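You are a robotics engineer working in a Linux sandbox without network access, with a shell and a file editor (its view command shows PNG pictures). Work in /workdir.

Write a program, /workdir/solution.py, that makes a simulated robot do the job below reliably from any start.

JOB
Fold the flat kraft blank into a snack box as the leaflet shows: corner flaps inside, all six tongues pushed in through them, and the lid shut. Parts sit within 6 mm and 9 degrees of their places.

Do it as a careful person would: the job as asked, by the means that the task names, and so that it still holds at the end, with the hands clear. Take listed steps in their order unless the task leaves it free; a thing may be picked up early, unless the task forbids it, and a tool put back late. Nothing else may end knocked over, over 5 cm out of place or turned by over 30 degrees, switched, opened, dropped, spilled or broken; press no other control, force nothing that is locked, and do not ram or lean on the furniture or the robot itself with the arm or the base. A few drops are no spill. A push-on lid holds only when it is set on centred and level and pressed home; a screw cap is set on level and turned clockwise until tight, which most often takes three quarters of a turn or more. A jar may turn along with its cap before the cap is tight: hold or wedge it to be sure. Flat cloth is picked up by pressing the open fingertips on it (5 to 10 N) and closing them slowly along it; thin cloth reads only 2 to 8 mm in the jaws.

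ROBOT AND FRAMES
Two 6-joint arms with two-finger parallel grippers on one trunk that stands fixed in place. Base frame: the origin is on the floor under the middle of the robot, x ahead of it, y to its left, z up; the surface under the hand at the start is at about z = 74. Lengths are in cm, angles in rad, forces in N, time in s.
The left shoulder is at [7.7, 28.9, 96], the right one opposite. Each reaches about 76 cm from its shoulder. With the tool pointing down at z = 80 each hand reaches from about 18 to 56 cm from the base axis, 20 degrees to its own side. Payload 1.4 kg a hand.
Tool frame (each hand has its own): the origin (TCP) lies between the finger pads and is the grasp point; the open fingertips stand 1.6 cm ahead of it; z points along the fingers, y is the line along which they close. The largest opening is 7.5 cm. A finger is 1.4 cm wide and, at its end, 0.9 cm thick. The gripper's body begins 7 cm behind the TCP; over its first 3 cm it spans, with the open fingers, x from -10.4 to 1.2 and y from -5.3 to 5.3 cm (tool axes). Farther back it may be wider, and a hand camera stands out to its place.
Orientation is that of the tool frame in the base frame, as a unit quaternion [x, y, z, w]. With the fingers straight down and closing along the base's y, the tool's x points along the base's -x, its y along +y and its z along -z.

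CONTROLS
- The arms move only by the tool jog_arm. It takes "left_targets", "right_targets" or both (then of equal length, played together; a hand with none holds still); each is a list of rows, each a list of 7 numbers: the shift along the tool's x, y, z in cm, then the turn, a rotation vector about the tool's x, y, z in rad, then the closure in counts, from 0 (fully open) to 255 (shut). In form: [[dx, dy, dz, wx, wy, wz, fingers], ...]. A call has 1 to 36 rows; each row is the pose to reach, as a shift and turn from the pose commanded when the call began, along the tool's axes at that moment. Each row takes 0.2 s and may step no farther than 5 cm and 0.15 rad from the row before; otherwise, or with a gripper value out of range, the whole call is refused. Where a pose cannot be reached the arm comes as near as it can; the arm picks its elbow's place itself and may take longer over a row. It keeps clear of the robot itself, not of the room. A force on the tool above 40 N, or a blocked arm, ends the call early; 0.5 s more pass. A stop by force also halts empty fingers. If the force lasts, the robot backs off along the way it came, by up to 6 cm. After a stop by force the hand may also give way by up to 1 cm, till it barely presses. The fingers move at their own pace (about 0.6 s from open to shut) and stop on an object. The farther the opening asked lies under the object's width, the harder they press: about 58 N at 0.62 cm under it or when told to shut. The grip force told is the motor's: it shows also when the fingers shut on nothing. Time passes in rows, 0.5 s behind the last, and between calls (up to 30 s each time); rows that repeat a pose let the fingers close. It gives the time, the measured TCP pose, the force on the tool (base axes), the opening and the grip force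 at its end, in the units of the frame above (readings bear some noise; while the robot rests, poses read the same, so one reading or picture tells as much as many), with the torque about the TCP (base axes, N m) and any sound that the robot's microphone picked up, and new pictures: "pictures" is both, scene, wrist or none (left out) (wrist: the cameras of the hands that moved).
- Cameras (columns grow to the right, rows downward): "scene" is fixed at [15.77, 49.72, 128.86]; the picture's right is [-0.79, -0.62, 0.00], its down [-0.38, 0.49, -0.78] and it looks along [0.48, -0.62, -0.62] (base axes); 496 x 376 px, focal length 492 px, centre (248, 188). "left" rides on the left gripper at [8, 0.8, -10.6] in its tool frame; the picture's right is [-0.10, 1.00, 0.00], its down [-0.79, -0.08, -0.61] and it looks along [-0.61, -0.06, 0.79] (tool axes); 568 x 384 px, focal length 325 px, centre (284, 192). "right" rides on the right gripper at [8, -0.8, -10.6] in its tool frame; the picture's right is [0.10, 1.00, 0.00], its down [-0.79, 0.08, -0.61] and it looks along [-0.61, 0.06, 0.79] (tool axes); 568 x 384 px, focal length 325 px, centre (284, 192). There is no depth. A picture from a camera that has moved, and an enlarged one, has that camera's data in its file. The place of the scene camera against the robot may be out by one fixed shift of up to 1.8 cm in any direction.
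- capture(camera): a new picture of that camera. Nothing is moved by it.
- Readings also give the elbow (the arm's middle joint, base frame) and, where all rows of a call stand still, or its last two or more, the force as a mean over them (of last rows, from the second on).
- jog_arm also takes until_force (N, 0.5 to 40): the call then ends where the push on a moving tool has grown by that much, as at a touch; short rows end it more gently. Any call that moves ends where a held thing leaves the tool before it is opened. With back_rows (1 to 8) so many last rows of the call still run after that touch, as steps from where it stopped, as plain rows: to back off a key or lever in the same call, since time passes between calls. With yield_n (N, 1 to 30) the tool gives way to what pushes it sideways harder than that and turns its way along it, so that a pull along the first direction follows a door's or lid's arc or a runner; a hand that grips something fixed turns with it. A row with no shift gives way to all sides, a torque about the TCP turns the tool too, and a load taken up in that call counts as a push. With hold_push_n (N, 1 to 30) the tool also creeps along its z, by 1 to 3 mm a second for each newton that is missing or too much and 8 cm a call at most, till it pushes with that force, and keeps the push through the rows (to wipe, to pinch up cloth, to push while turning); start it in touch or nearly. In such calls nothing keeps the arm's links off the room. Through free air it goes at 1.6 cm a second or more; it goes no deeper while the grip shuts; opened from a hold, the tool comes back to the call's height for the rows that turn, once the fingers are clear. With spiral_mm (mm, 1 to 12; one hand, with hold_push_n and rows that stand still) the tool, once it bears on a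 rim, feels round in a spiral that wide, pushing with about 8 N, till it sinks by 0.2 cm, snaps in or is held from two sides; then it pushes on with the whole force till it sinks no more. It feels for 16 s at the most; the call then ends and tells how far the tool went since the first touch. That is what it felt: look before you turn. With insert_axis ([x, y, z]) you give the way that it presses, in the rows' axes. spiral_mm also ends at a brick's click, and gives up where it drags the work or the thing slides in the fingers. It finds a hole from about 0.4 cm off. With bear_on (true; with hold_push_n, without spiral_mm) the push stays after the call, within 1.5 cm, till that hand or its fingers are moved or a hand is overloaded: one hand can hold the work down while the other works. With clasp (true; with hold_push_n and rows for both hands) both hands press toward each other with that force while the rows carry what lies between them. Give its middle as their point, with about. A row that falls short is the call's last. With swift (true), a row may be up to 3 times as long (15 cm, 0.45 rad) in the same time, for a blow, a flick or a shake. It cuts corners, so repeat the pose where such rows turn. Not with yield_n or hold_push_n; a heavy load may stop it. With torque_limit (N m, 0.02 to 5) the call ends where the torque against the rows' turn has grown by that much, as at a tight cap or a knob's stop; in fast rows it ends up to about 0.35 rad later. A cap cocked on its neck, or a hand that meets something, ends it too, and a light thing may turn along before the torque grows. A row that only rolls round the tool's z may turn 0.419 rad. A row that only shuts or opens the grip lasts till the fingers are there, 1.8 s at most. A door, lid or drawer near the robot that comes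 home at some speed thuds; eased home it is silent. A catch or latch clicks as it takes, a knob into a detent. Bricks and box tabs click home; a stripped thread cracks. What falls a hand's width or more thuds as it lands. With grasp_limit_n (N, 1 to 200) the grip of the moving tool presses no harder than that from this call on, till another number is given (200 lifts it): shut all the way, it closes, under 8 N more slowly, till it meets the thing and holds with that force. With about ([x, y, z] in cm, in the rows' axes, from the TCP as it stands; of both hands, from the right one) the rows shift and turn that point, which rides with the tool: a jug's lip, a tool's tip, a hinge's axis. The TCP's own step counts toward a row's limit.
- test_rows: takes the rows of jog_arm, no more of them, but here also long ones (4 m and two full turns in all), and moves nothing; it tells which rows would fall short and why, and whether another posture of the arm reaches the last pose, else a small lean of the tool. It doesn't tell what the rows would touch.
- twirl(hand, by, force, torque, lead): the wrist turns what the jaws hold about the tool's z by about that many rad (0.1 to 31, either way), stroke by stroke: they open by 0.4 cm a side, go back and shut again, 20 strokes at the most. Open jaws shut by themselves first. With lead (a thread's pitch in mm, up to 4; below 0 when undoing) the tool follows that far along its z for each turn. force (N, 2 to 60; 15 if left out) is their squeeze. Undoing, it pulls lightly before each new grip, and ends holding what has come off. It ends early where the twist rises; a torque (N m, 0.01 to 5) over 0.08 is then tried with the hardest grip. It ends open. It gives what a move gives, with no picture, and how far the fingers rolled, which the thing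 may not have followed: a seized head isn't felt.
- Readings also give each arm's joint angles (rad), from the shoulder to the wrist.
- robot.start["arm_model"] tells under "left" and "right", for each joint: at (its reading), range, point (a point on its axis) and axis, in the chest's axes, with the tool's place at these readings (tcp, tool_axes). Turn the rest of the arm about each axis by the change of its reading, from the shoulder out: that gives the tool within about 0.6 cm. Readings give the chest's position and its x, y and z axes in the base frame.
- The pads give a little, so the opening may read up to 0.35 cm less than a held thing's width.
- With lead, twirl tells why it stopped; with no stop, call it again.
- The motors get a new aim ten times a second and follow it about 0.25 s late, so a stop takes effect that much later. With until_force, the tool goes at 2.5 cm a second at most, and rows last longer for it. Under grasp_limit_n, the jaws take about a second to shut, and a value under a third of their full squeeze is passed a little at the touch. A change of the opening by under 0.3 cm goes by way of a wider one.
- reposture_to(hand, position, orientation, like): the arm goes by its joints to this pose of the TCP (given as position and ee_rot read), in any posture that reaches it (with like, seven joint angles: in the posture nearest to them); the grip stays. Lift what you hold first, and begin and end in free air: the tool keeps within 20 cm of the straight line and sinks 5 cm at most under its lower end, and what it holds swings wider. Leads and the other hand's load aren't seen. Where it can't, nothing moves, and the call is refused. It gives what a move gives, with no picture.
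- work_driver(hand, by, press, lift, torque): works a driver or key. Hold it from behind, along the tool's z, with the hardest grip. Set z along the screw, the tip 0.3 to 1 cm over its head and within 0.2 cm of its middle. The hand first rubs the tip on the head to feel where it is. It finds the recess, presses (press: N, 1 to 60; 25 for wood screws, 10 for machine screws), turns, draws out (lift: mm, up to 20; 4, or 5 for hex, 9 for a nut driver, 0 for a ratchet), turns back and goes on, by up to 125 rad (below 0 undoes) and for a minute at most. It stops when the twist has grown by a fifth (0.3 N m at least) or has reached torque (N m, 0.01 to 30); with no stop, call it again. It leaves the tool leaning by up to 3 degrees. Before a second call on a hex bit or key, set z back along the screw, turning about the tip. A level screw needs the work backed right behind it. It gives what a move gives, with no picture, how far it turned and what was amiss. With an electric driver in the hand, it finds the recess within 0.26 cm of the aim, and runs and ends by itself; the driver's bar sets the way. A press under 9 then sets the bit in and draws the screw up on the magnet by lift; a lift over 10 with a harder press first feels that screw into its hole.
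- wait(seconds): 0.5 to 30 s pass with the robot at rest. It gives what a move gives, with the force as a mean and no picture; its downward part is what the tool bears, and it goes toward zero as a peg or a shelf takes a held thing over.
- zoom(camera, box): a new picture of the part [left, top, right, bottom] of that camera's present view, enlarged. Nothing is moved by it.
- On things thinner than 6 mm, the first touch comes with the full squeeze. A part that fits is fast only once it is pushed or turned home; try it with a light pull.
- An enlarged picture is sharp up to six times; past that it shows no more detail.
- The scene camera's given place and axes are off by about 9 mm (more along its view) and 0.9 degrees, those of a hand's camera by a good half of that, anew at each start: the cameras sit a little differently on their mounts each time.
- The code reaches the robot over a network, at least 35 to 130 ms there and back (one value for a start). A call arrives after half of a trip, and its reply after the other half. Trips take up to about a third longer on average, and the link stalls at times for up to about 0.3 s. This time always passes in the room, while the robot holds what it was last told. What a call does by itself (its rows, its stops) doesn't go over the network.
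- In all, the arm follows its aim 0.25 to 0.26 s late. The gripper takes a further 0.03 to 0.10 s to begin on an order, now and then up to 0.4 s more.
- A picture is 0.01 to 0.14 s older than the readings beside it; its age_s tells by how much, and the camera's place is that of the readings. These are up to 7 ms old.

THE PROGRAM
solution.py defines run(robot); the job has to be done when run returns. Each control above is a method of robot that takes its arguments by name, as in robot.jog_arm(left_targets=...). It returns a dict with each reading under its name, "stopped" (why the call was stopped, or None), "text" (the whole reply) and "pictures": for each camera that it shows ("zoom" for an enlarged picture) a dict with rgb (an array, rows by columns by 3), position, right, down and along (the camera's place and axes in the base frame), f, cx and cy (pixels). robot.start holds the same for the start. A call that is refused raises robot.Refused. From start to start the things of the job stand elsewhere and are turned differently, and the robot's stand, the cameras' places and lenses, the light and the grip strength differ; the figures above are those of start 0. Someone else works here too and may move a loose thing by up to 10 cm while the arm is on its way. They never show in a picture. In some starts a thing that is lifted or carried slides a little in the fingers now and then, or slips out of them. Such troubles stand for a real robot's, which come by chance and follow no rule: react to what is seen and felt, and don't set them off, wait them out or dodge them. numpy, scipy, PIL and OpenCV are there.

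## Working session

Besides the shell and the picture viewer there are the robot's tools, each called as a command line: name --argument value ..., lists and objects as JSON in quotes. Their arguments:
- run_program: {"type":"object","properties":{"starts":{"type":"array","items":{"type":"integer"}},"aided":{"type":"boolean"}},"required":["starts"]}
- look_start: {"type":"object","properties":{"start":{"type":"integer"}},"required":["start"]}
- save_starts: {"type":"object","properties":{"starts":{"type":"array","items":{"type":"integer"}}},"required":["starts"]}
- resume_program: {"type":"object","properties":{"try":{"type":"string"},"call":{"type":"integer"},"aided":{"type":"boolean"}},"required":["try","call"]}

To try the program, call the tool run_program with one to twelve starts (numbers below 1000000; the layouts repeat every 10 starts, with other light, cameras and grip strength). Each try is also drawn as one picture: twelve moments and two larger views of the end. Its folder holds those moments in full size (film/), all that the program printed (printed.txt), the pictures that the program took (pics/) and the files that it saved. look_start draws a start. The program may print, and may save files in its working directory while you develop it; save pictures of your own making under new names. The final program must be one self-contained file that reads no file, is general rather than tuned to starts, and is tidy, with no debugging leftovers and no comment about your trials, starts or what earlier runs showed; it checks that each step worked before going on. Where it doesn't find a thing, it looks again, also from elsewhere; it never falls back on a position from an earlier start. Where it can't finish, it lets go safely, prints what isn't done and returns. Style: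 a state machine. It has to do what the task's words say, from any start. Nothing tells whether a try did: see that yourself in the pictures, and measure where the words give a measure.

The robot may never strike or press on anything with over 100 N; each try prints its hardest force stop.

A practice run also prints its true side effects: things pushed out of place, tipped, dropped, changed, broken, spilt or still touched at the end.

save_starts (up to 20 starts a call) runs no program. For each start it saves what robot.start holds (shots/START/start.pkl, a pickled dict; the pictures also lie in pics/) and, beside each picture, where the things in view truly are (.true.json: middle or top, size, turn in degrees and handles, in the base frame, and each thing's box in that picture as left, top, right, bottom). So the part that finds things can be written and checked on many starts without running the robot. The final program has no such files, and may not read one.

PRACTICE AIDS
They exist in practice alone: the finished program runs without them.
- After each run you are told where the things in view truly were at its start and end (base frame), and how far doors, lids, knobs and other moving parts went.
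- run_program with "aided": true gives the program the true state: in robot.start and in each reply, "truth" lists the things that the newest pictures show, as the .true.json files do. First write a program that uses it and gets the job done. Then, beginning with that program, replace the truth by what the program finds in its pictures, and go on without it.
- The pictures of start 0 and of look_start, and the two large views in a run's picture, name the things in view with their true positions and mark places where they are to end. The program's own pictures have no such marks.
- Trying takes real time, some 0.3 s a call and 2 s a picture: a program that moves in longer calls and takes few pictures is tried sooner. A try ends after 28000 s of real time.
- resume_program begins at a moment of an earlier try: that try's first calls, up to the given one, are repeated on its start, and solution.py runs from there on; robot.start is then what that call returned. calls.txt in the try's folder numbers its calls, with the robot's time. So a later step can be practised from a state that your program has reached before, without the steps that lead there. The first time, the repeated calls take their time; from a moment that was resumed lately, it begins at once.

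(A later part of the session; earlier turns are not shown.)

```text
truly, at the end (base frame, cm): kraft snack box middle [62.4, 2.6, 79.7], turned 83.0 degrees; kraft snack box right lid corner flap middle [46.6, 12.1, 75.6], turned to 90.7 degrees (shut 90.0, open 0.0); kraft snack box right lid tongue middle [47.2, 11.9, 75.8], turned to 18.5 degrees (shut 36.0, open 0.0); large gold collar middle [53.5, -25.0, 75.7], turned -90.0 degrees; kraft snack box lid lip middle [44.0, 5.0, 75.5], turned to 84.1 degrees (shut 90.0, open 0.0); kraft snack box right lid skirt middle [51.0, 11.6, 75.5], turned to 90.8 degrees (shut 90.0, open 0.0); kraft snack box left lid tongue middle [45.3, -2.9, 75.8], turned to -0.0 degrees (shut 36.0, open 0.0); kraft snack box left lid corner flap middle [44.8, -2.5, 75.6], turned to 92.2 degrees (shut 90.0, open 0.0); kraft snack box right front tongue middle [58.1, 9.4, 83.8], turned to 66.4 degrees (shut 65.0, open 0.0); kraft snack box lid middle [50.0, 4.2, 74.0], turned to -0.0 degrees (shut 90.0, open 0.0); kraft snack box left lid skirt middle [49.1, -3.4, 75.5], turned to 85.8 degrees (shut 90.0, open 0.0); kraft snack box right front corner flap middle [60.3, 9.7, 82.7], turned to 89.8 degrees (shut 90.0, open 0.0); kraft snack box right back tongue middle [57.8, 9.4, 76.0], turned to 69.8 degrees (shut 65.0, open 0.0); kraft snack box right wall middle [60.2, 9.8, 79.8], turned to 90.2 degrees (shut 90.0, open 0.0); kraft snack box left front tongue middle [56.5, -2.9, 83.8], turned to 66.9 degrees (shut 65.0, open 0.0); tower base middle [54.5, -44.5, 75.7], turned -90.0 degrees
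truly, parts that move: kraft snack box left back tongue turns from 65 (shut) to 0 (open) degrees: -0 at the start, -0 to 82.8 on the way, 63.3 at the end; kraft snack box left front tongue turns from 65 (shut) to 0 (open) degrees: -0 at the start, -0 to 91.5 on the way, 66.9 at the end; kraft snack box left wall turns from 90 (shut) to 0 (open) degrees: 11.9 at the start, 11.9 to 138.4 on the way, 90.1 at the end; kraft snack box left front corner flap turns from 90 (shut) to 0 (open) degrees: -0 at the start, -0.1 to 153.1 on the way, 106.5 at the end; kraft snack box left back corner flap turns from 90 (shut) to 0 (open) degrees: 0 at the start, 0 to 150.9 on the way, 89.5 at the end; kraft snack box left lid tongue turns from 36 (shut) to 0 (open) degrees: -0 at the start, -0 to -0 on the way, -0 at the end; kraft snack box left lid skirt turns from 90 (shut) to 0 (open) degrees: 12 at the start, 12 to 150.4 on the way, 85.8 at the end; kraft snack box left lid corner flap turns from 90 (shut) to 0 (open) degrees: -0 at the start, -0.1 to 158.9 on the way, 92.2 at the end

start 153: the program ran to its end; ended at 2543 s after 1465 calls; force stops 0; side effects: none; picture: runs/090_start153/film.png
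truly, at the start (base frame, cm): kraft snack box middle [48.0, 4.7, 74.0], turned 7.0 degrees; kraft snack box left lid tongue middle [36.1, 25.1, 74.4], turned to -0.0 degrees (shut 36.0, open 0.0); kraft snack box left lid skirt middle [36.9, 21.4, 74.3], turned to 12.0 degrees (shut 90.0, open 0.0); kraft snack box left lid corner flap middle [35.8, 28.6, 74.3], turned to -0.0 degrees (shut 90.0, open 0.0); kraft snack box lid middle [45.8, 22.6, 74.0], turned to -0.0 degrees (shut 90.0, open 0.0); kraft snack box lid lip middle [44.8, 29.8, 74.4], turned to 12.0 degrees (shut 90.0, open 0.0); kraft snack box left back corner flap middle [38.6, 12.1, 74.0], turned to 0.0 degrees (shut 90.0, open 0.0); kraft snack box left back tongue middle [36.1, 7.1, 75.0], turned to -0.0 degrees (shut 65.0, open 0.0); kraft snack box back wall middle [46.9, 13.6, 74.0], turned to -0.0 degrees (shut 90.0, open 0.0); kraft snack box left front corner flap middle [39.6, -5.0, 74.7], turned to -0.0 degrees (shut 90.0, open 0.0); kraft snack box left front tongue middle [37.1, -0.6, 75.0], turned to -0.0 degrees (shut 65.0, open 0.0); large gold collar middle [43.5, -20.0, 75.7], turned -90.0 degrees; kraft snack box right lid skirt middle [54.6, 23.7, 74.3], turned to 12.0 degrees (shut 90.0, open 0.0); kraft snack box right lid tongue middle [54.5, 27.4, 74.4], turned to -0.0 degrees (shut 36.0, open 0.0); kraft snack box right lid corner flap middle [53.9, 30.9, 74.3], turned to -0.0 degrees (shut 90.0, open 0.0); kraft snack box left wall middle [38.3, 3.5, 74.7], turned to 12.0 degrees (shut 90.0, open 0.0)
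truly, at the end (base frame, cm): kraft snack box right lid tongue middle [38.6, 12.1, 78.5], turned to 42.5 degrees (shut 36.0, open 0.0); large gold collar middle [43.5, -20.0, 75.7], turned -90.0 degrees; kraft snack box lid lip middle [45.6, 14.8, 78.9], turned to 83.9 degrees (shut 90.0, open 0.0); kraft snack box right lid skirt middle [38.4, 8.3, 79.0], turned to 90.1 degrees (shut 90.0, open 0.0); kraft snack box front wall middle [45.7, 14.5, 77.2], turned to 88.6 degrees (shut 90.0, open 0.0); kraft snack box right wall middle [39.1, 8.3, 77.1], turned to 90.3 degrees (shut 90.0, open 0.0); kraft snack box lid middle [46.0, 8.8, 80.4], turned to 91.3 degrees (shut 90.0, open 0.0); kraft snack box right back corner flap middle [39.4, 4.3, 76.9], turned to 90.0 degrees (shut 90.0, open 0.0); tower base middle [44.5, -39.5, 75.7], turned -90.0 degrees; kraft snack box left lid corner flap middle [53.1, 13.5, 78.8], turned to 91.2 degrees (shut 90.0, open 0.0); kraft snack box left lid tongue middle [52.9, 12.9, 78.5], turned to 40.0 degrees (shut 36.0, open 0.0); kraft snack box left lid skirt middle [53.5, 9.2, 79.0], turned to 89.7 degrees (shut 90.0, open 0.0); kraft snack box back wall middle [46.3, 3.0, 77.3], turned to 89.0 degrees (shut 90.0, open 0.0); small gold collar middle [61.0, -22.5, 75.5], turned -90.0 degrees; kraft tape roll middle [54.5, 44.5, 75.8], turned -90.0 degrees; thumb nut middle [62.0, -36.5, 75.8], turned 90.0 degrees
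truly, parts that move: kraft snack box left lid tongue turns from 36 (shut) to 0 (open) degrees: -0 at the start, -0 to 97.1 on the way, 40 at the end; kraft snack box left lid skirt turns from 90 (shut) to 0 (open) degrees: 12 at the start, 12 to 154.6 on the way, 89.7 at the end; kraft snack box left lid corner flap turns from 90 (shut) to 0 (open) degrees: -0 at the start, -0.1 to 160.2 on the way, 91.2 at the end; kraft snack box lid turns from 90 (shut) to 0 (open) degrees: -0 at the start, -4.9 to 91.3 on the way, 91.3 at the end; kraft snack box lid lip turns from 90 (shut) to 0 (open) degrees: 12 at the start, 0 to 91.7 on the way, 83.9 at the end; kraft snack box left back corner flap turns from 90 (shut) to 0 (open) degrees: 0 at the start, 0 to 149.8 on the way, 90 at the end; kraft snack box left back tongue turns from 65 (shut) to 0 (open) degrees: -0 at the start, -0 to 88.3 on the way, 66.9 at the end; kraft snack box back wall turns from 90 (shut) to 0 (open) degrees: -0 at the start, -1.5 to 91 on the way, 89 at the end

start 154: the program ran to its end; ended at 2464 s after 1450 calls; force stops 0; side effects: none; picture: runs/090_start154/film.png
truly, at the start (base frame, cm): kraft snack box middle [54.1, -5.1, 74.0], turned 41.0 degrees; kraft snack box left lid corner flap middle [30.7, 8.1, 74.3], turned to -0.0 degrees (shut 90.0, open 0.0); kraft snack box lid lip middle [37.6, 14.0, 74.4], turned to 12.0 degrees (shut 90.0, open 0.0); kraft snack box left lid tongue middle [32.9, 5.3, 74.4], turned to -0.0 degrees (shut 36.0, open 0.0); kraft snack box left lid skirt middle [35.6, 2.6, 74.3], turned to 12.0 degrees (shut 90.0, open 0.0); kraft snack box lid middle [42.4, 8.5, 74.0], turned to -0.0 degrees (shut 90.0, open 0.0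); kraft snack box right lid corner flap middle [44.5, 19.9, 74.3], turned to -0.0 degrees (shut 90.0, open 0.0); kraft snack box right lid tongue middle [47.0, 17.3, 74.4], turned to -0.0 degrees (shut 36.0, open 0.0); kraft snack box left back tongue middle [42.8, -9.7, 75.0], turned to -0.0 degrees (shut 65.0, open 0.0); kraft snack box right lid skirt middle [49.2, 14.3, 74.3], turned to 12.0 degrees (shut 90.0, open 0.0); kraft snack box left front tongue middle [47.9, -15.6, 75.0], turned to -0.0 degrees (shut 65.0, open 0.0); kraft snack box left wall middle [46.6, -11.6, 74.7], turned to 11.9 degrees (shut 90.0, open 0.0); kraft snack box left back corner flap middle [42.1, -4.2, 74.0], turned to 0.0 degrees (shut 90.0, open 0.0); kraft snack box back wall middle [48.3, 1.6, 74.0], turned to -0.0 degrees (shut 90.0, open 0.0); kraft snack box left front corner flap middle [52.4, -17.9, 74.7], turned to -0.0 degrees (shut 90.0, open 0.0); large gold collar middle [53.5, -30.0, 75.7], turned -90.0 degrees
truly, at the end (base frame, cm): kraft snack box middle [62.8, -2.5, 79.7], turned 86.0 degrees; kraft snack box left lid corner flap middle [45.5, -8.7, 75.6], turned to 91.7 degrees (shut 90.0, open 0.0); kraft snack box left lid tongue middle [46.1, -9.0, 75.8], turned to -0.0 degrees (shut 36.0, open 0.0); large gold collar middle [53.5, -30.0, 75.7], turned -90.0 degrees; kraft snack box right lid corner flap middle [46.6, 6.0, 75.6], turned to 90.4 degrees (shut 90.0, open 0.0); kraft snack box right lid tongue middle [47.2, 5.9, 75.8], turned to 16.9 degrees (shut 36.0, open 0.0); kraft snack box left lid skirt middle [49.9, -9.3, 75.5], turned to 86.6 degrees (shut 90.0, open 0.0); kraft snack box right lid skirt middle [51.0, 5.8, 75.5], turned to 90.7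 degrees (shut 90.0, open 0.0); kraft snack box lid lip middle [44.4, -1.2, 75.5], turned to 84.3 degrees (shut 90.0, open 0.0); kraft snack box left front corner flap middle [59.5, -8.4, 82.8], turned to 103.9 degrees (shut 90.0, open 0.0); kraft snack box left wall middle [59.3, -9.2, 79.8], turned to 89.4 degrees (shut 90.0, open 0.0); kraft snack box left back tongue middle [57.0, -8.4, 76.0], turned to 73.0 degrees (shut 65.0, open 0.0); kraft snack box right front tongue middle [58.2, 4.1, 83.8], turned to 68.9 degrees (shut 65.0, open 0.0); kraft snack box lid middle [50.4, -1.7, 74.0], turned to -0.0 degrees (shut 90.0, open 0.0); kraft snack box left back corner flap middle [59.4, -9.1, 75.7], turned to 89.3 degrees (shut 90.0, open 0.0); kraft snack box right front corner flap middle [60.3, 4.4, 82.8], turned to 89.6 degrees (shut 90.0, open 0.0)
truly, parts that move: kraft snack box left lid corner flap turns from 90 (shut) to 0 (open) degrees: -0 at the start, -0.1 to 157.3 on the way, 91.7 at the end; kraft snack box lid lip turns from 90 (shut) to 0 (open) degrees: 12 at the start, 0 to 91.7 on the way, 84.3 at the end; kraft snack box left lid tongue turns from 36 (shut) to 0 (open) degrees: -0 at the start, -0 to -0 on the way, -0 at the end; kraft snack box left lid skirt turns from 90 (shut) to 0 (open) degrees: 12 at the start, 12 to 149.3 on the way, 86.6 at the end; kraft snack box lid turns from 90 (shut) to 0 (open) degrees: -0 at the start, -10.8 to 18.8 on the way, -0 at the end; kraft snack box right lid corner flap turns from 90 (shut) to 0 (open) degrees: -0 at the start, -0.1 to 159.1 on the way, 90.4 at the end; kraft snack box right lid tongue turns from 36 (shut) to 0 (open) degrees: -0 at the start, -0 to 97.4 on the way, 16.9 at the end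; kraft snack box left back tongue turns from 65 (shut) to 0 (open) degrees: -0 at the start, -0 to 99.9 on the way, 73 at the end

start 155: the program ran to its end; ended at 2285 s after 1340 calls; force stops 0; side effects: none; picture: runs/090_start155/film.png
truly, at the start (base frame, cm): kraft snack box middle [50.4, -12.8, 74.0], turned 2.0 degrees; kraft snack box left front corner flap middle [41.1, -21.7, 74.7], turned to -0.0 degrees (shut 90.0, open 0.0); kraft snack box left front tongue middle [39.0, -17.1, 75.0], turned to -0.0 degrees (shut 65.0, open 0.0); large gold collar middle [48.5, -35.0, 75.7], turned -90.0 degrees; kraft snack box left lid skirt middle [40.8, 4.8, 74.3], turned to 12.0 degrees (shut 90.0, open 0.0); kraft snack box left lid tongue middle [40.3, 8.6, 74.4], turned to -0.0 degrees (shut 36.0, open 0.0); kraft snack box left lid corner flap middle [40.3, 12.1, 74.3], turned to -0.0 degrees (shut 90.0, open 0.0); kraft snack box left wall middle [40.5, -13.1, 74.7], turned to 12.0 degrees (shut 90.0, open 0.0); kraft snack box left back tongue middle [38.7, -9.3, 75.0], turned to -0.0 degrees (shut 65.0, open 0.0); kraft snack box front wall middle [50.7, -21.5, 74.7], turned to 12.0 degrees (shut 90.0, open 0.0); kraft snack box left back corner flap middle [41.6, -4.6, 74.0], turned to 0.0 degrees (shut 90.0, open 0.0); kraft snack box lid middle [49.7, 5.2, 74.0], turned to -0.0 degrees (shut 90.0, open 0.0); kraft snack box lid lip middle [49.4, 12.5, 74.4], turned to 12.0 degrees (shut 90.0, open 0.0); kraft snack box back wall middle [50.0, -3.9, 74.0], turned to -0.0 degrees (shut 90.0, open 0.0); kraft snack box right front corner flap middle [60.3, -21.0, 74.7], turned to -0.0 degrees (shut 90.0, open 0.0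); tower base middle [49.5, -54.5, 75.7], turned -90.0 degrees
truly, at the end (base frame, cm): kraft snack box middle [57.5, -3.8, 79.7], turned 88.0 degrees; kraft snack box left lid tongue middle [41.0, -10.8, 75.8], turned to -0.0 degrees (shut 36.0, open 0.0); kraft snack box left lid corner flap middle [40.4, -10.6, 75.6], turned to 92.5 degrees (shut 90.0, open 0.0); kraft snack box left lid skirt middle [44.8, -10.9, 75.5], turned to 89.6 degrees (shut 90.0, open 0.0); large gold collar middle [48.5, -35.0, 75.7], turned -90.0 degrees; kraft snack box right lid corner flap middle [40.9, 4.1, 75.6], turned to 90.1 degrees (shut 90.0, open 0.0); kraft snack box right lid tongue middle [41.5, 4.1, 75.8], turned to 17.3 degrees (shut 36.0, open 0.0); kraft snack box lid lip middle [39.0, -3.2, 75.5], turned to 84.2 degrees (shut 90.0, open 0.0); kraft snack box left front corner flap middle [54.3, -9.7, 82.9], turned to 105.0 degrees (shut 90.0, open 0.0); kraft snack box left wall middle [54.2, -10.6, 79.8], turned to 89.6 degrees (shut 90.0, open 0.0); kraft snack box right lid skirt middle [45.3, 4.1, 75.5], turned to 90.1 degrees (shut 90.0, open 0.0); kraft snack box left back tongue middle [51.9, -9.9, 76.0], turned to 67.9 degrees (shut 65.0, open 0.0); kraft snack box lid middle [45.0, -3.4, 74.0], turned to -0.0 degrees (shut 90.0, open 0.0); kraft snack box left back corner flap middle [54.3, -10.5, 75.7], turned to 89.3 degrees (shut 90.0, open 0.0); kraft snack box right front tongue middle [52.6, 2.6, 83.8], turned to 65.5 degrees (shut 65.0, open 0.0); kraft snack box front wall middle [54.5, -3.7, 85.6], turned to 88.4 degrees (shut 90.0, open 0.0)
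truly, parts that move: kraft snack box left front corner flap turns from 90 (shut) to 0 (open) degrees: -0 at the start, -0 to 150 on the way, 105 at the end; kraft snack box left front tongue turns from 65 (shut) to 0 (open) degrees: -0 at the start, -0 to 84.7 on the way, 66.2 at the end; kraft snack box left lid skirt turns from 90 (shut) to 0 (open) degrees: 12 at the start, 12 to 154.7 on the way, 89.6 at the end; kraft snack box left lid tongue turns from 36 (shut) to 0 (open) degrees: -0 at the start, -0 to -0 on the way, -0 at the end; kraft snack box left lid corner flap turns from 90 (shut) to 0 (open) degrees: -0 at the start, -0.1 to 157.5 on the way, 92.5 at the end; kraft snack box left wall turns from 90 (shut) to 0 (open) degrees: 12 at the start, 12 to 136.1 on the way, 89.6 at the end; kraft snack box left back tongue turns from 65 (shut) to 0 (open) degrees: -0 at the start, -0 to 96.1 on the way, 67.9 at the end; kraft snack box front wall turns from 90 (shut) to 0 (open) degrees: 12 at the start, 1.3 to 91.1 on the way, 88.4 at the end

start 156: the program ran to its end; ended at 2203 s after 1309 calls; force stops 0; side effects: none; picture: runs/090_start156/film.png
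truly, at the start (base frame, cm): kraft snack box middle [52.7, -11.2, 74.0], turned 24.0 degrees; kraft snack box left lid corner flap middle [34.0, 8.1, 74.3], turned to -0.0 degrees (shut 90.0, open 0.0); kraft snack box left lid tongue middle [35.4, 4.8, 74.4], turned to -0.0 degrees (shut 36.0, open 0.0); kraft snack box left lid skirt middle [37.2, 1.5, 74.3], turned to 12.0 degrees (shut 90.0, open 0.0); kraft snack box lid lip middle [42.3, 11.9, 74.4], turned to 12.0 degrees (shut 90.0, open 0.0); kraft snack box lid middle [45.3, 5.2, 74.0], turned to -0.0 degrees (shut 90.0, open 0.0); kraft snack box left back corner flap middle [41.5, -6.9, 74.0], turned to 0.0 degrees (shut 90.0, open 0.0); kraft snack box left front tongue middle [43.7, -19.5, 75.0], turned to -0.0 degrees (shut 65.0, open 0.0); kraft snack box left back tongue middle [40.5, -12.4, 75.0], turned to -0.0 degrees (shut 65.0, open 0.0); kraft snack box left wall middle [43.7, -15.2, 74.7], turned to 12.0 degrees (shut 90.0, open 0.0); kraft snack box left front corner flap middle [47.4, -23.0, 74.7], turned to -0.0 degrees (shut 90.0, open 0.0); kraft snack box back wall middle [49.0, -3.1, 74.0], turned to -0.0 degrees (shut 90.0, open 0.0); large gold collar middle [48.5, -35.0, 75.7], turned -90.0 degrees; kraft snack box right lid corner flap middle [50.6, 15.6, 74.3], turned to -0.0 degrees (shut 90.0, open 0.0); kraft snack box right lid tongue middle [52.2, 12.4, 74.4], turned to -0.0 degrees (shut 36.0, open 0.0); kraft snack box right lid skirt middle [53.5, 8.9, 74.3], turned to 12.0 degrees (shut 90.0, open 0.0)
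truly, at the end (base frame, cm): kraft snack box middle [57.6, -4.1, 79.7], turned 89.0 degrees; kraft snack box left lid tongue middle [41.2, -11.3, 75.8], turned to -0.0 degrees (shut 36.0, open 0.0); kraft snack box left lid corner flap middle [40.6, -11.0, 75.6], turned to 92.2 degrees (shut 90.0, open 0.0); kraft snack box left lid skirt middle [45.0, -11.4, 75.5], turned to 87.5 degrees (shut 90.0, open 0.0); large gold collar middle [48.5, -35.0, 75.7], turned -90.0 degrees; kraft snack box right lid corner flap middle [41.0, 3.7, 75.6], turned to 89.8 degrees (shut 90.0, open 0.0); kraft snack box right lid tongue middle [41.6, 3.7, 75.8], turned to 16.7 degrees (shut 36.0, open 0.0); kraft snack box lid lip middle [39.1, -3.6, 75.5], turned to 84.2 degrees (shut 90.0, open 0.0); kraft snack box left front corner flap middle [54.5, -10.8, 82.8], turned to 90.0 degrees (shut 90.0, open 0.0); kraft snack box right lid skirt middle [45.4, 3.7, 75.5], turned to 89.7 degrees (shut 90.0, open 0.0); kraft snack box left wall middle [54.4, -10.9, 79.8], turned to 90.3 degrees (shut 90.0, open 0.0); kraft snack box right front tongue middle [52.7, 2.5, 83.8], turned to 66.8 degrees (shut 65.0, open 0.0); kraft snack box lid middle [45.1, -3.8, 74.0], turned to -0.0 degrees (shut 90.0, open 0.0); kraft snack box left back corner flap middle [54.4, -10.8, 75.7], turned to 90.0 degrees (shut 90.0, open 0.0); kraft snack box front wall middle [54.6, -4.0, 85.6], turned to 88.3 degrees (shut 90.0, open 0.0); kraft tape roll middle [59.5, 29.5, 75.8], turned -90.0 degrees
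truly, parts that move: kraft snack box left lid corner flap turns from 90 (shut) to 0 (open) degrees: -0 at the start, -0.1 to 158.6 on the way, 92.2 at the end; kraft snack box left lid tongue turns from 36 (shut) to 0 (open) degrees: -0 at the start, -0 to -0 on the way, -0 at the end; kraft snack box left lid skirt turns from 90 (shut) to 0 (open) degrees: 12 at the start, 12 to 151.2 on the way, 87.5 at the end; kraft snack box lid lip turns from 90 (shut) to 0 (open) degrees: 12 at the start, 0 to 91.1 on the way, 84.2 at the end; kraft snack box lid turns from 90 (shut) to 0 (open) degrees: -0 at the start, -7.6 to 17.6 on the way, -0 at the end; kraft snack box left back corner flap turns from 90 (shut) to 0 (open) degrees: 0 at the start, 0 to 146.3 on the way, 90 at the end; kraft snack box left front tongue turns from 65 (shut) to 0 (open) degrees: -0 at the start, -0 to 91.2 on the way, 70.6 at the end; kraft snack box left back tongue turns from 65 (shut) to 0 (open) degrees: -0 at the start, -0 to 91.4 on the way, 66.9 at the end

start 157: the program ran to its end; ended at 2749 s after 1625 calls; force stops 0; side effects: none; picture: runs/090_start157/film.png
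truly, at the start (base frame, cm): kraft snack box middle [44.6, -4.2, 74.0], turned -1.0 degrees; kraft snack box left back tongue middle [33.1, 0.0, 75.0], turned to -0.0 degrees (shut 65.0, open 0.0); kraft snack box left lid skirt middle [36.1, 13.9, 74.3], turned to 12.0 degrees (shut 90.0, open 0.0); kraft snack box left back corner flap middle [36.3, 4.5, 74.0], turned to 0.0 degrees (shut 90.0, open 0.0); kraft snack box left lid tongue middle [35.9, 17.7, 74.4], turned to -0.0 degrees (shut 36.0, open 0.0); kraft snack box left wall middle [34.7, -4.0, 74.7], turned to 11.9 degrees (shut 90.0, open 0.0); kraft snack box left front corner flap middle [34.7, -12.6, 74.7], turned to -0.0 degrees (shut 90.0, open 0.0); kraft snack box left front tongue middle [32.9, -7.8, 75.0], turned to -0.0 degrees (shut 65.0, open 0.0); kraft snack box left lid corner flap middle [36.1, 21.3, 74.3], turned to -0.0 degrees (shut 90.0, open 0.0); kraft snack box back wall middle [44.8, 4.7, 74.0], turned to -0.0 degrees (shut 90.0, open 0.0); kraft snack box lid middle [45.0, 13.7, 74.0], turned to -0.0 degrees (shut 90.0, open 0.0); kraft snack box front wall middle [44.3, -13.0, 74.7], turned to 11.8 degrees (shut 90.0, open 0.0); kraft snack box lid lip middle [45.2, 21.0, 74.4], turned to 12.0 degrees (shut 90.0, open 0.0); large gold collar middle [43.5, -30.0, 75.7], turned -90.0 degrees; kraft snack box right back corner flap middle [53.2, 4.1, 74.0], turned to 0.0 degrees (shut 90.0, open 0.0); kraft snack box right lid skirt middle [54.0, 13.5, 74.3], turned to 12.0 degrees (shut 90.0, open 0.0)
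truly, at the end (base frame, cm): kraft snack box middle [56.9, 3.0, 79.7], turned 105.0 degrees; large gold collar middle [43.5, -30.0, 75.7], turned -90.0 degrees; kraft snack box right front tongue middle [50.4, 7.6, 83.8], turned to 68.4 degrees (shut 65.0, open 0.0); kraft snack box left lid corner flap middle [42.7, -8.6, 75.7], turned to 90.7 degrees (shut 90.0, open 0.0); kraft snack box right lid tongue middle [39.4, 5.5, 75.9], turned to 44.4 degrees (shut 36.0, open 0.0); kraft snack box right lid corner flap middle [38.8, 5.5, 75.7], turned to 92.9 degrees (shut 90.0, open 0.0); kraft snack box left lid tongue middle [43.3, -8.4, 75.8], turned to 21.5 degrees (shut 36.0, open 0.0); kraft snack box right lid skirt middle [42.9, 6.9, 75.5], turned to 90.0 degrees (shut 90.0, open 0.0); kraft snack box right front corner flap middle [52.3, 8.7, 82.8], turned to 90.0 degrees (shut 90.0, open 0.0); kraft snack box right wall middle [52.2, 8.8, 79.8], turned to 89.7 degrees (shut 90.0, open 0.0); kraft snack box left lid skirt middle [47.0, -7.6, 75.5], turned to 90.4 degrees (shut 90.0, open 0.0); kraft snack box right back tongue middle [50.1, 7.6, 76.0], turned to 67.7 degrees (shut 65.0, open 0.0); kraft snack box lid lip middle [39.1, -2.0, 75.5], turned to 83.9 degrees (shut 90.0, open 0.0); kraft tape roll middle [54.5, 34.5, 75.8], turned -90.0 degrees; kraft snack box right back corner flap middle [52.3, 8.7, 75.7], turned to 89.3 degrees (shut 90.0, open 0.0); kraft snack box left front tongue middle [53.8, -4.7, 83.8], turned to 62.5 degrees (shut 65.0, open 0.0)
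truly, parts that move: kraft snack box left back tongue turns from 65 (shut) to 0 (open) degrees: -0 at the start, -0 to 92.1 on the way, 64.7 at the end; kraft snack box left lid skirt turns from 90 (shut) to 0 (open) degrees: 12 at the start, 12 to 151.6 on the way, 90.4 at the end; kraft snack box left back corner flap turns from 90 (shut) to 0 (open) degrees: 0 at the start, 0 to 152.4 on the way, 89.1 at the end; kraft snack box left lid tongue turns from 36 (shut) to 0 (open) degrees: -0 at the start, -0 to 92.4 on the way, 21.5 at the end; kraft snack box left wall turns from 90 (shut) to 0 (open) degrees: 11.9 at the start, 11.8 to 138 on the way, 86.7 at the end; kraft snack box left front corner flap turns from 90 (shut) to 0 (open) degrees: -0 at the start, -0.2 to 152.3 on the way, 97.2 at the end; kraft snack box left front tongue turns from 65 (shut) to 0 (open) degrees: -0 at the start, -0 to 82.3 on the way, 62.5 at the end; kraft snack box left lid corner flap turns from 90 (shut) to 0 (open) degrees: -0 at the start, -0.1 to 156.8 on the way, 90.7 at the end

start 158: the program ran to its end; ended at 2784 s after 1587 calls; force stops 0; side effects: none; picture: runs/090_start158/film.png
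truly, at the start (base frame, cm): kraft snack box middle [51.2, -1.0, 74.0], turned 6.0 degrees; kraft snack box left lid tongue middle [39.9, 19.7, 74.4], turned to -0.0 degrees (shut 36.0, open 0.0); kraft snack box left lid skirt middle [40.5, 16.0, 74.3], turned to 12.0 degrees (shut 90.0, open 0.0); kraft snack box left lid corner flap middle [39.7, 23.3, 74.3], turned to -0.0 degrees (shut 90.0, open 0.0); kraft snack box left back corner flap middle [42.0, 6.7, 74.0], turned to 0.0 degrees (shut 90.0, open 0.0); kraft snack box lid middle [49.4, 16.9, 74.0], turned to -0.0 degrees (shut 90.0, open 0.0); kraft snack box lid lip middle [48.7, 24.2, 74.4], turned to 12.0 degrees (shut 90.0, open 0.0); kraft snack box left back tongue middle [39.3, 1.8, 75.0], turned to -0.0 degrees (shut 65.0, open 0.0); kraft snack box back wall middle [50.3, 7.9, 74.0], turned to -0.0 degrees (shut 90.0, open 0.0); kraft snack box left wall middle [41.4, -1.9, 74.7], turned to 12.0 degrees (shut 90.0, open 0.0); kraft snack box left front tongue middle [40.1, -6.0, 75.0], turned to -0.0 degrees (shut 65.0, open 0.0); kraft snack box right lid skirt middle [58.4, 17.7, 74.3], turned to 12.0 degrees (shut 90.0, open 0.0); kraft snack box left front corner flap middle [42.4, -10.5, 74.7], turned to -0.0 degrees (shut 90.0, open 0.0); kraft snack box right lid tongue middle [58.3, 21.5, 74.4], turned to -0.0 degrees (shut 36.0, open 0.0); kraft snack box right lid corner flap middle [57.8, 25.0, 74.3], turned to -0.0 degrees (shut 90.0, open 0.0); kraft snack box right back corner flap middle [58.8, 8.3, 74.0], turned to 0.0 degrees (shut 90.0, open 0.0)
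truly, at the end (base frame, cm): kraft snack box middle [47.0, 8.7, 74.0], turned -176.0 degrees; kraft snack box right lid tongue middle [39.5, 12.0, 78.6], turned to 35.1 degrees (shut 36.0, open 0.0); kraft snack box lid lip middle [46.6, 14.8, 78.9], turned to 83.4 degrees (shut 90.0, open 0.0); kraft snack box right lid skirt middle [39.5, 8.3, 79.0], turned to 90.4 degrees (shut 90.0, open 0.0); kraft snack box front wall middle [46.6, 14.5, 77.2], turned to 88.6 degrees (shut 90.0, open 0.0); kraft snack box right wall middle [40.1, 8.3, 77.1], turned to 90.3 degrees (shut 90.0, open 0.0); large gold collar middle [48.5, -25.0, 75.7], turned -90.0 degrees; kraft snack box lid middle [47.0, 8.8, 80.4], turned to 91.2 degrees (shut 90.0, open 0.0); kraft snack box right back corner flap middle [40.5, 4.2, 76.9], turned to 90.0 degrees (shut 90.0, open 0.0); kraft snack box left lid corner flap middle [54.0, 13.6, 78.8], turned to 92.5 degrees (shut 90.0, open 0.0); kraft snack box left lid tongue middle [53.9, 12.9, 78.5], turned to 42.8 degrees (shut 36.0, open 0.0); kraft snack box left lid skirt middle [54.5, 9.2, 79.0], turned to 90.0 degrees (shut 90.0, open 0.0); kraft snack box back wall middle [47.3, 3.0, 77.3], turned to 89.1 degrees (shut 90.0, open 0.0); tower base middle [49.5, -44.5, 75.7], turned -90.0 degrees; kraft tape roll middle [59.5, 39.5, 75.8], turned -90.0 degrees; small gold collar middle [66.0, -27.5, 75.5], turned -90.0 degrees
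truly, parts that move: kraft snack box left lid tongue turns from 36 (shut) to 0 (open) degrees: -0 at the start, -0 to 96.7 on the way, 42.8 at the end; kraft snack box left lid skirt turns from 90 (shut) to 0 (open) degrees: 12 at the start, 12 to 155.8 on the way, 90 at the end; kraft snack box left lid corner flap turns from 90 (shut) to 0 (open) degrees: -0 at the start, -0.1 to 160.5 on the way, 92.5 at the end; kraft snack box left back corner flap turns from 90 (shut) to 0 (open) degrees: 0 at the start, 0 to 146.5 on the way, 90 at the end; kraft snack box lid turns from 90 (shut) to 0 (open) degrees: -0 at the start, -6.8 to 91.4 on the way, 91.2 at the end; kraft snack box lid lip turns from 90 (shut) to 0 (open) degrees: 12 at the start, 0 to 91.7 on the way, 83.4 at the end; kraft snack box left back tongue turns from 65 (shut) to 0 (open) degrees: -0 at the start, -0 to 92.5 on the way, 67.9 at the end; kraft snack box back wall turns from 90 (shut) to 0 (open) degrees: -0 at the start, -2 to 90.9 on the way, 89.1 at the end

start 159: the program ran to its end; ended at 2310 s after 1350 calls; force stops 0; side effects: none; picture: runs/090_start159/film.png
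truly, at the start (base frame, cm): kraft snack box middle [45.8, -3.4, 74.0], turned -21.0 degrees; kraft snack box left back tongue middle [36.4, 4.5, 75.0], turned to -0.0 degrees (shut 65.0, open 0.0); kraft snack box left wall middle [36.6, 0.2, 74.7], turned to 12.0 degrees (shut 90.0, open 0.0); kraft snack box left back corner flap middle [41.0, 7.6, 74.0], turned to 0.0 degrees (shut 90.0, open 0.0); kraft snack box left front tongue middle [33.6, -2.8, 75.0], turned to -0.0 degrees (shut 65.0, open 0.0); kraft snack box left front corner flap middle [33.7, -7.9, 74.7], turned to -0.0 degrees (shut 90.0, open 0.0); kraft snack box left lid skirt middle [44.0, 16.6, 74.3], turned to 12.0 degrees (shut 90.0, open 0.0); kraft snack box front wall middle [42.6, -11.6, 74.7], turned to 12.0 degrees (shut 90.0, open 0.0); kraft snack box left lid tongue middle [45.0, 20.2, 74.4], turned to -0.0 degrees (shut 36.0, open 0.0); large gold collar middle [43.5, -25.0, 75.7], turned -90.0 degrees; kraft snack box back wall middle [49.0, 4.9, 74.0], turned to -0.0 degrees (shut 90.0, open 0.0); kraft snack box left lid corner flap middle [46.5, 23.4, 74.3], turned to -0.0 degrees (shut 90.0, open 0.0); kraft snack box lid middle [52.3, 13.4, 74.0], turned to -0.0 degrees (shut 90.0, open 0.0); kraft snack box right front corner flap middle [51.6, -14.9, 74.7], turned to -0.0 degrees (shut 90.0, open 0.0); kraft snack box lid lip middle [54.9, 20.2, 74.4], turned to 12.0 degrees (shut 90.0, open 0.0); kraft snack box right front tongue middle [55.1, -11.2, 75.0], turned to -0.0 degrees (shut 65.0, open 0.0)
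truly, at the end (base frame, cm): kraft snack box middle [57.4, 4.0, 79.7], turned 89.0 degrees; large gold collar middle [43.5, -25.0, 75.7], turned -90.0 degrees; kraft snack box right lid corner flap middle [40.8, 11.8, 75.7], turned to 89.9 degrees (shut 90.0, open 0.0); kraft snack box right lid tongue middle [41.4, 11.8, 75.8], turned to 19.8 degrees (shut 36.0, open 0.0); kraft snack box right lid skirt middle [45.2, 11.9, 75.5], turned to 89.4 degrees (shut 90.0, open 0.0); kraft snack box right front tongue middle [52.5, 10.5, 83.8], turned to 65.4 degrees (shut 65.0, open 0.0); kraft snack box lid lip middle [39.0, 4.5, 75.5], turned to 83.9 degrees (shut 90.0, open 0.0); kraft snack box left lid tongue middle [41.1, -3.3, 75.8], turned to -0.0 degrees (shut 36.0, open 0.0); kraft snack box left lid corner flap middle [40.5, -2.9, 75.7], turned to 91.7 degrees (shut 90.0, open 0.0); kraft snack box right front corner flap middle [54.6, 10.2, 82.8], turned to 103.0 degrees (shut 90.0, open 0.0); kraft snack box right wall middle [54.6, 11.1, 79.8], turned to 88.7 degrees (shut 90.0, open 0.0); kraft snack box left lid skirt middle [44.8, -3.3, 75.5], turned to 85.8 degrees (shut 90.0, open 0.0); tower base middle [44.5, -44.5, 75.7], turned -90.0 degrees; kraft snack box right back tongue middle [52.2, 10.5, 76.0], turned to 67.3 degrees (shut 65.0, open 0.0); kraft snack box lid middle [45.0, 4.3, 74.0], turned to -0.0 degrees (shut 90.0, open 0.0); kraft snack box left front tongue middle [52.2, -2.1, 83.8], turned to 67.7 degrees (shut 65.0, open 0.0)
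truly, parts that move: kraft snack box left back tongue turns from 65 (shut) to 0 (open) degrees: -0 at the start, -0 to 92.3 on the way, 66.5 at the end; kraft snack box left wall turns from 90 (shut) to 0 (open) degrees: 12 at the start, 12 to 138.2 on the way, 89.8 at the end; kraft snack box left back corner flap turns from 90 (shut) to 0 (open) degrees: 0 at the start, 0 to 152.3 on the way, 89.3 at the end; kraft snack box left front tongue turns from 65 (shut) to 0 (open) degrees: -0 at the start, -0 to 85 on the way, 67.7 at the end; kraft snack box left front corner flap turns from 90 (shut) to 0 (open) degrees: -0 at the start, -0.1 to 150.8 on the way, 89.6 at the end; kraft snack box left lid skirt turns from 90 (shut) to 0 (open) degrees: 12 at the start, 12 to 148.5 on the way, 85.8 at the end; kraft snack box front wall turns from 90 (shut) to 0 (open) degrees: 12 at the start, 0.5 to 91.1 on the way, 88.2 at the end; kraft snack box left lid tongue turns from 36 (shut) to 0 (open) degrees: -0 at the start, -0 to -0 on the way, -0 at the end
```

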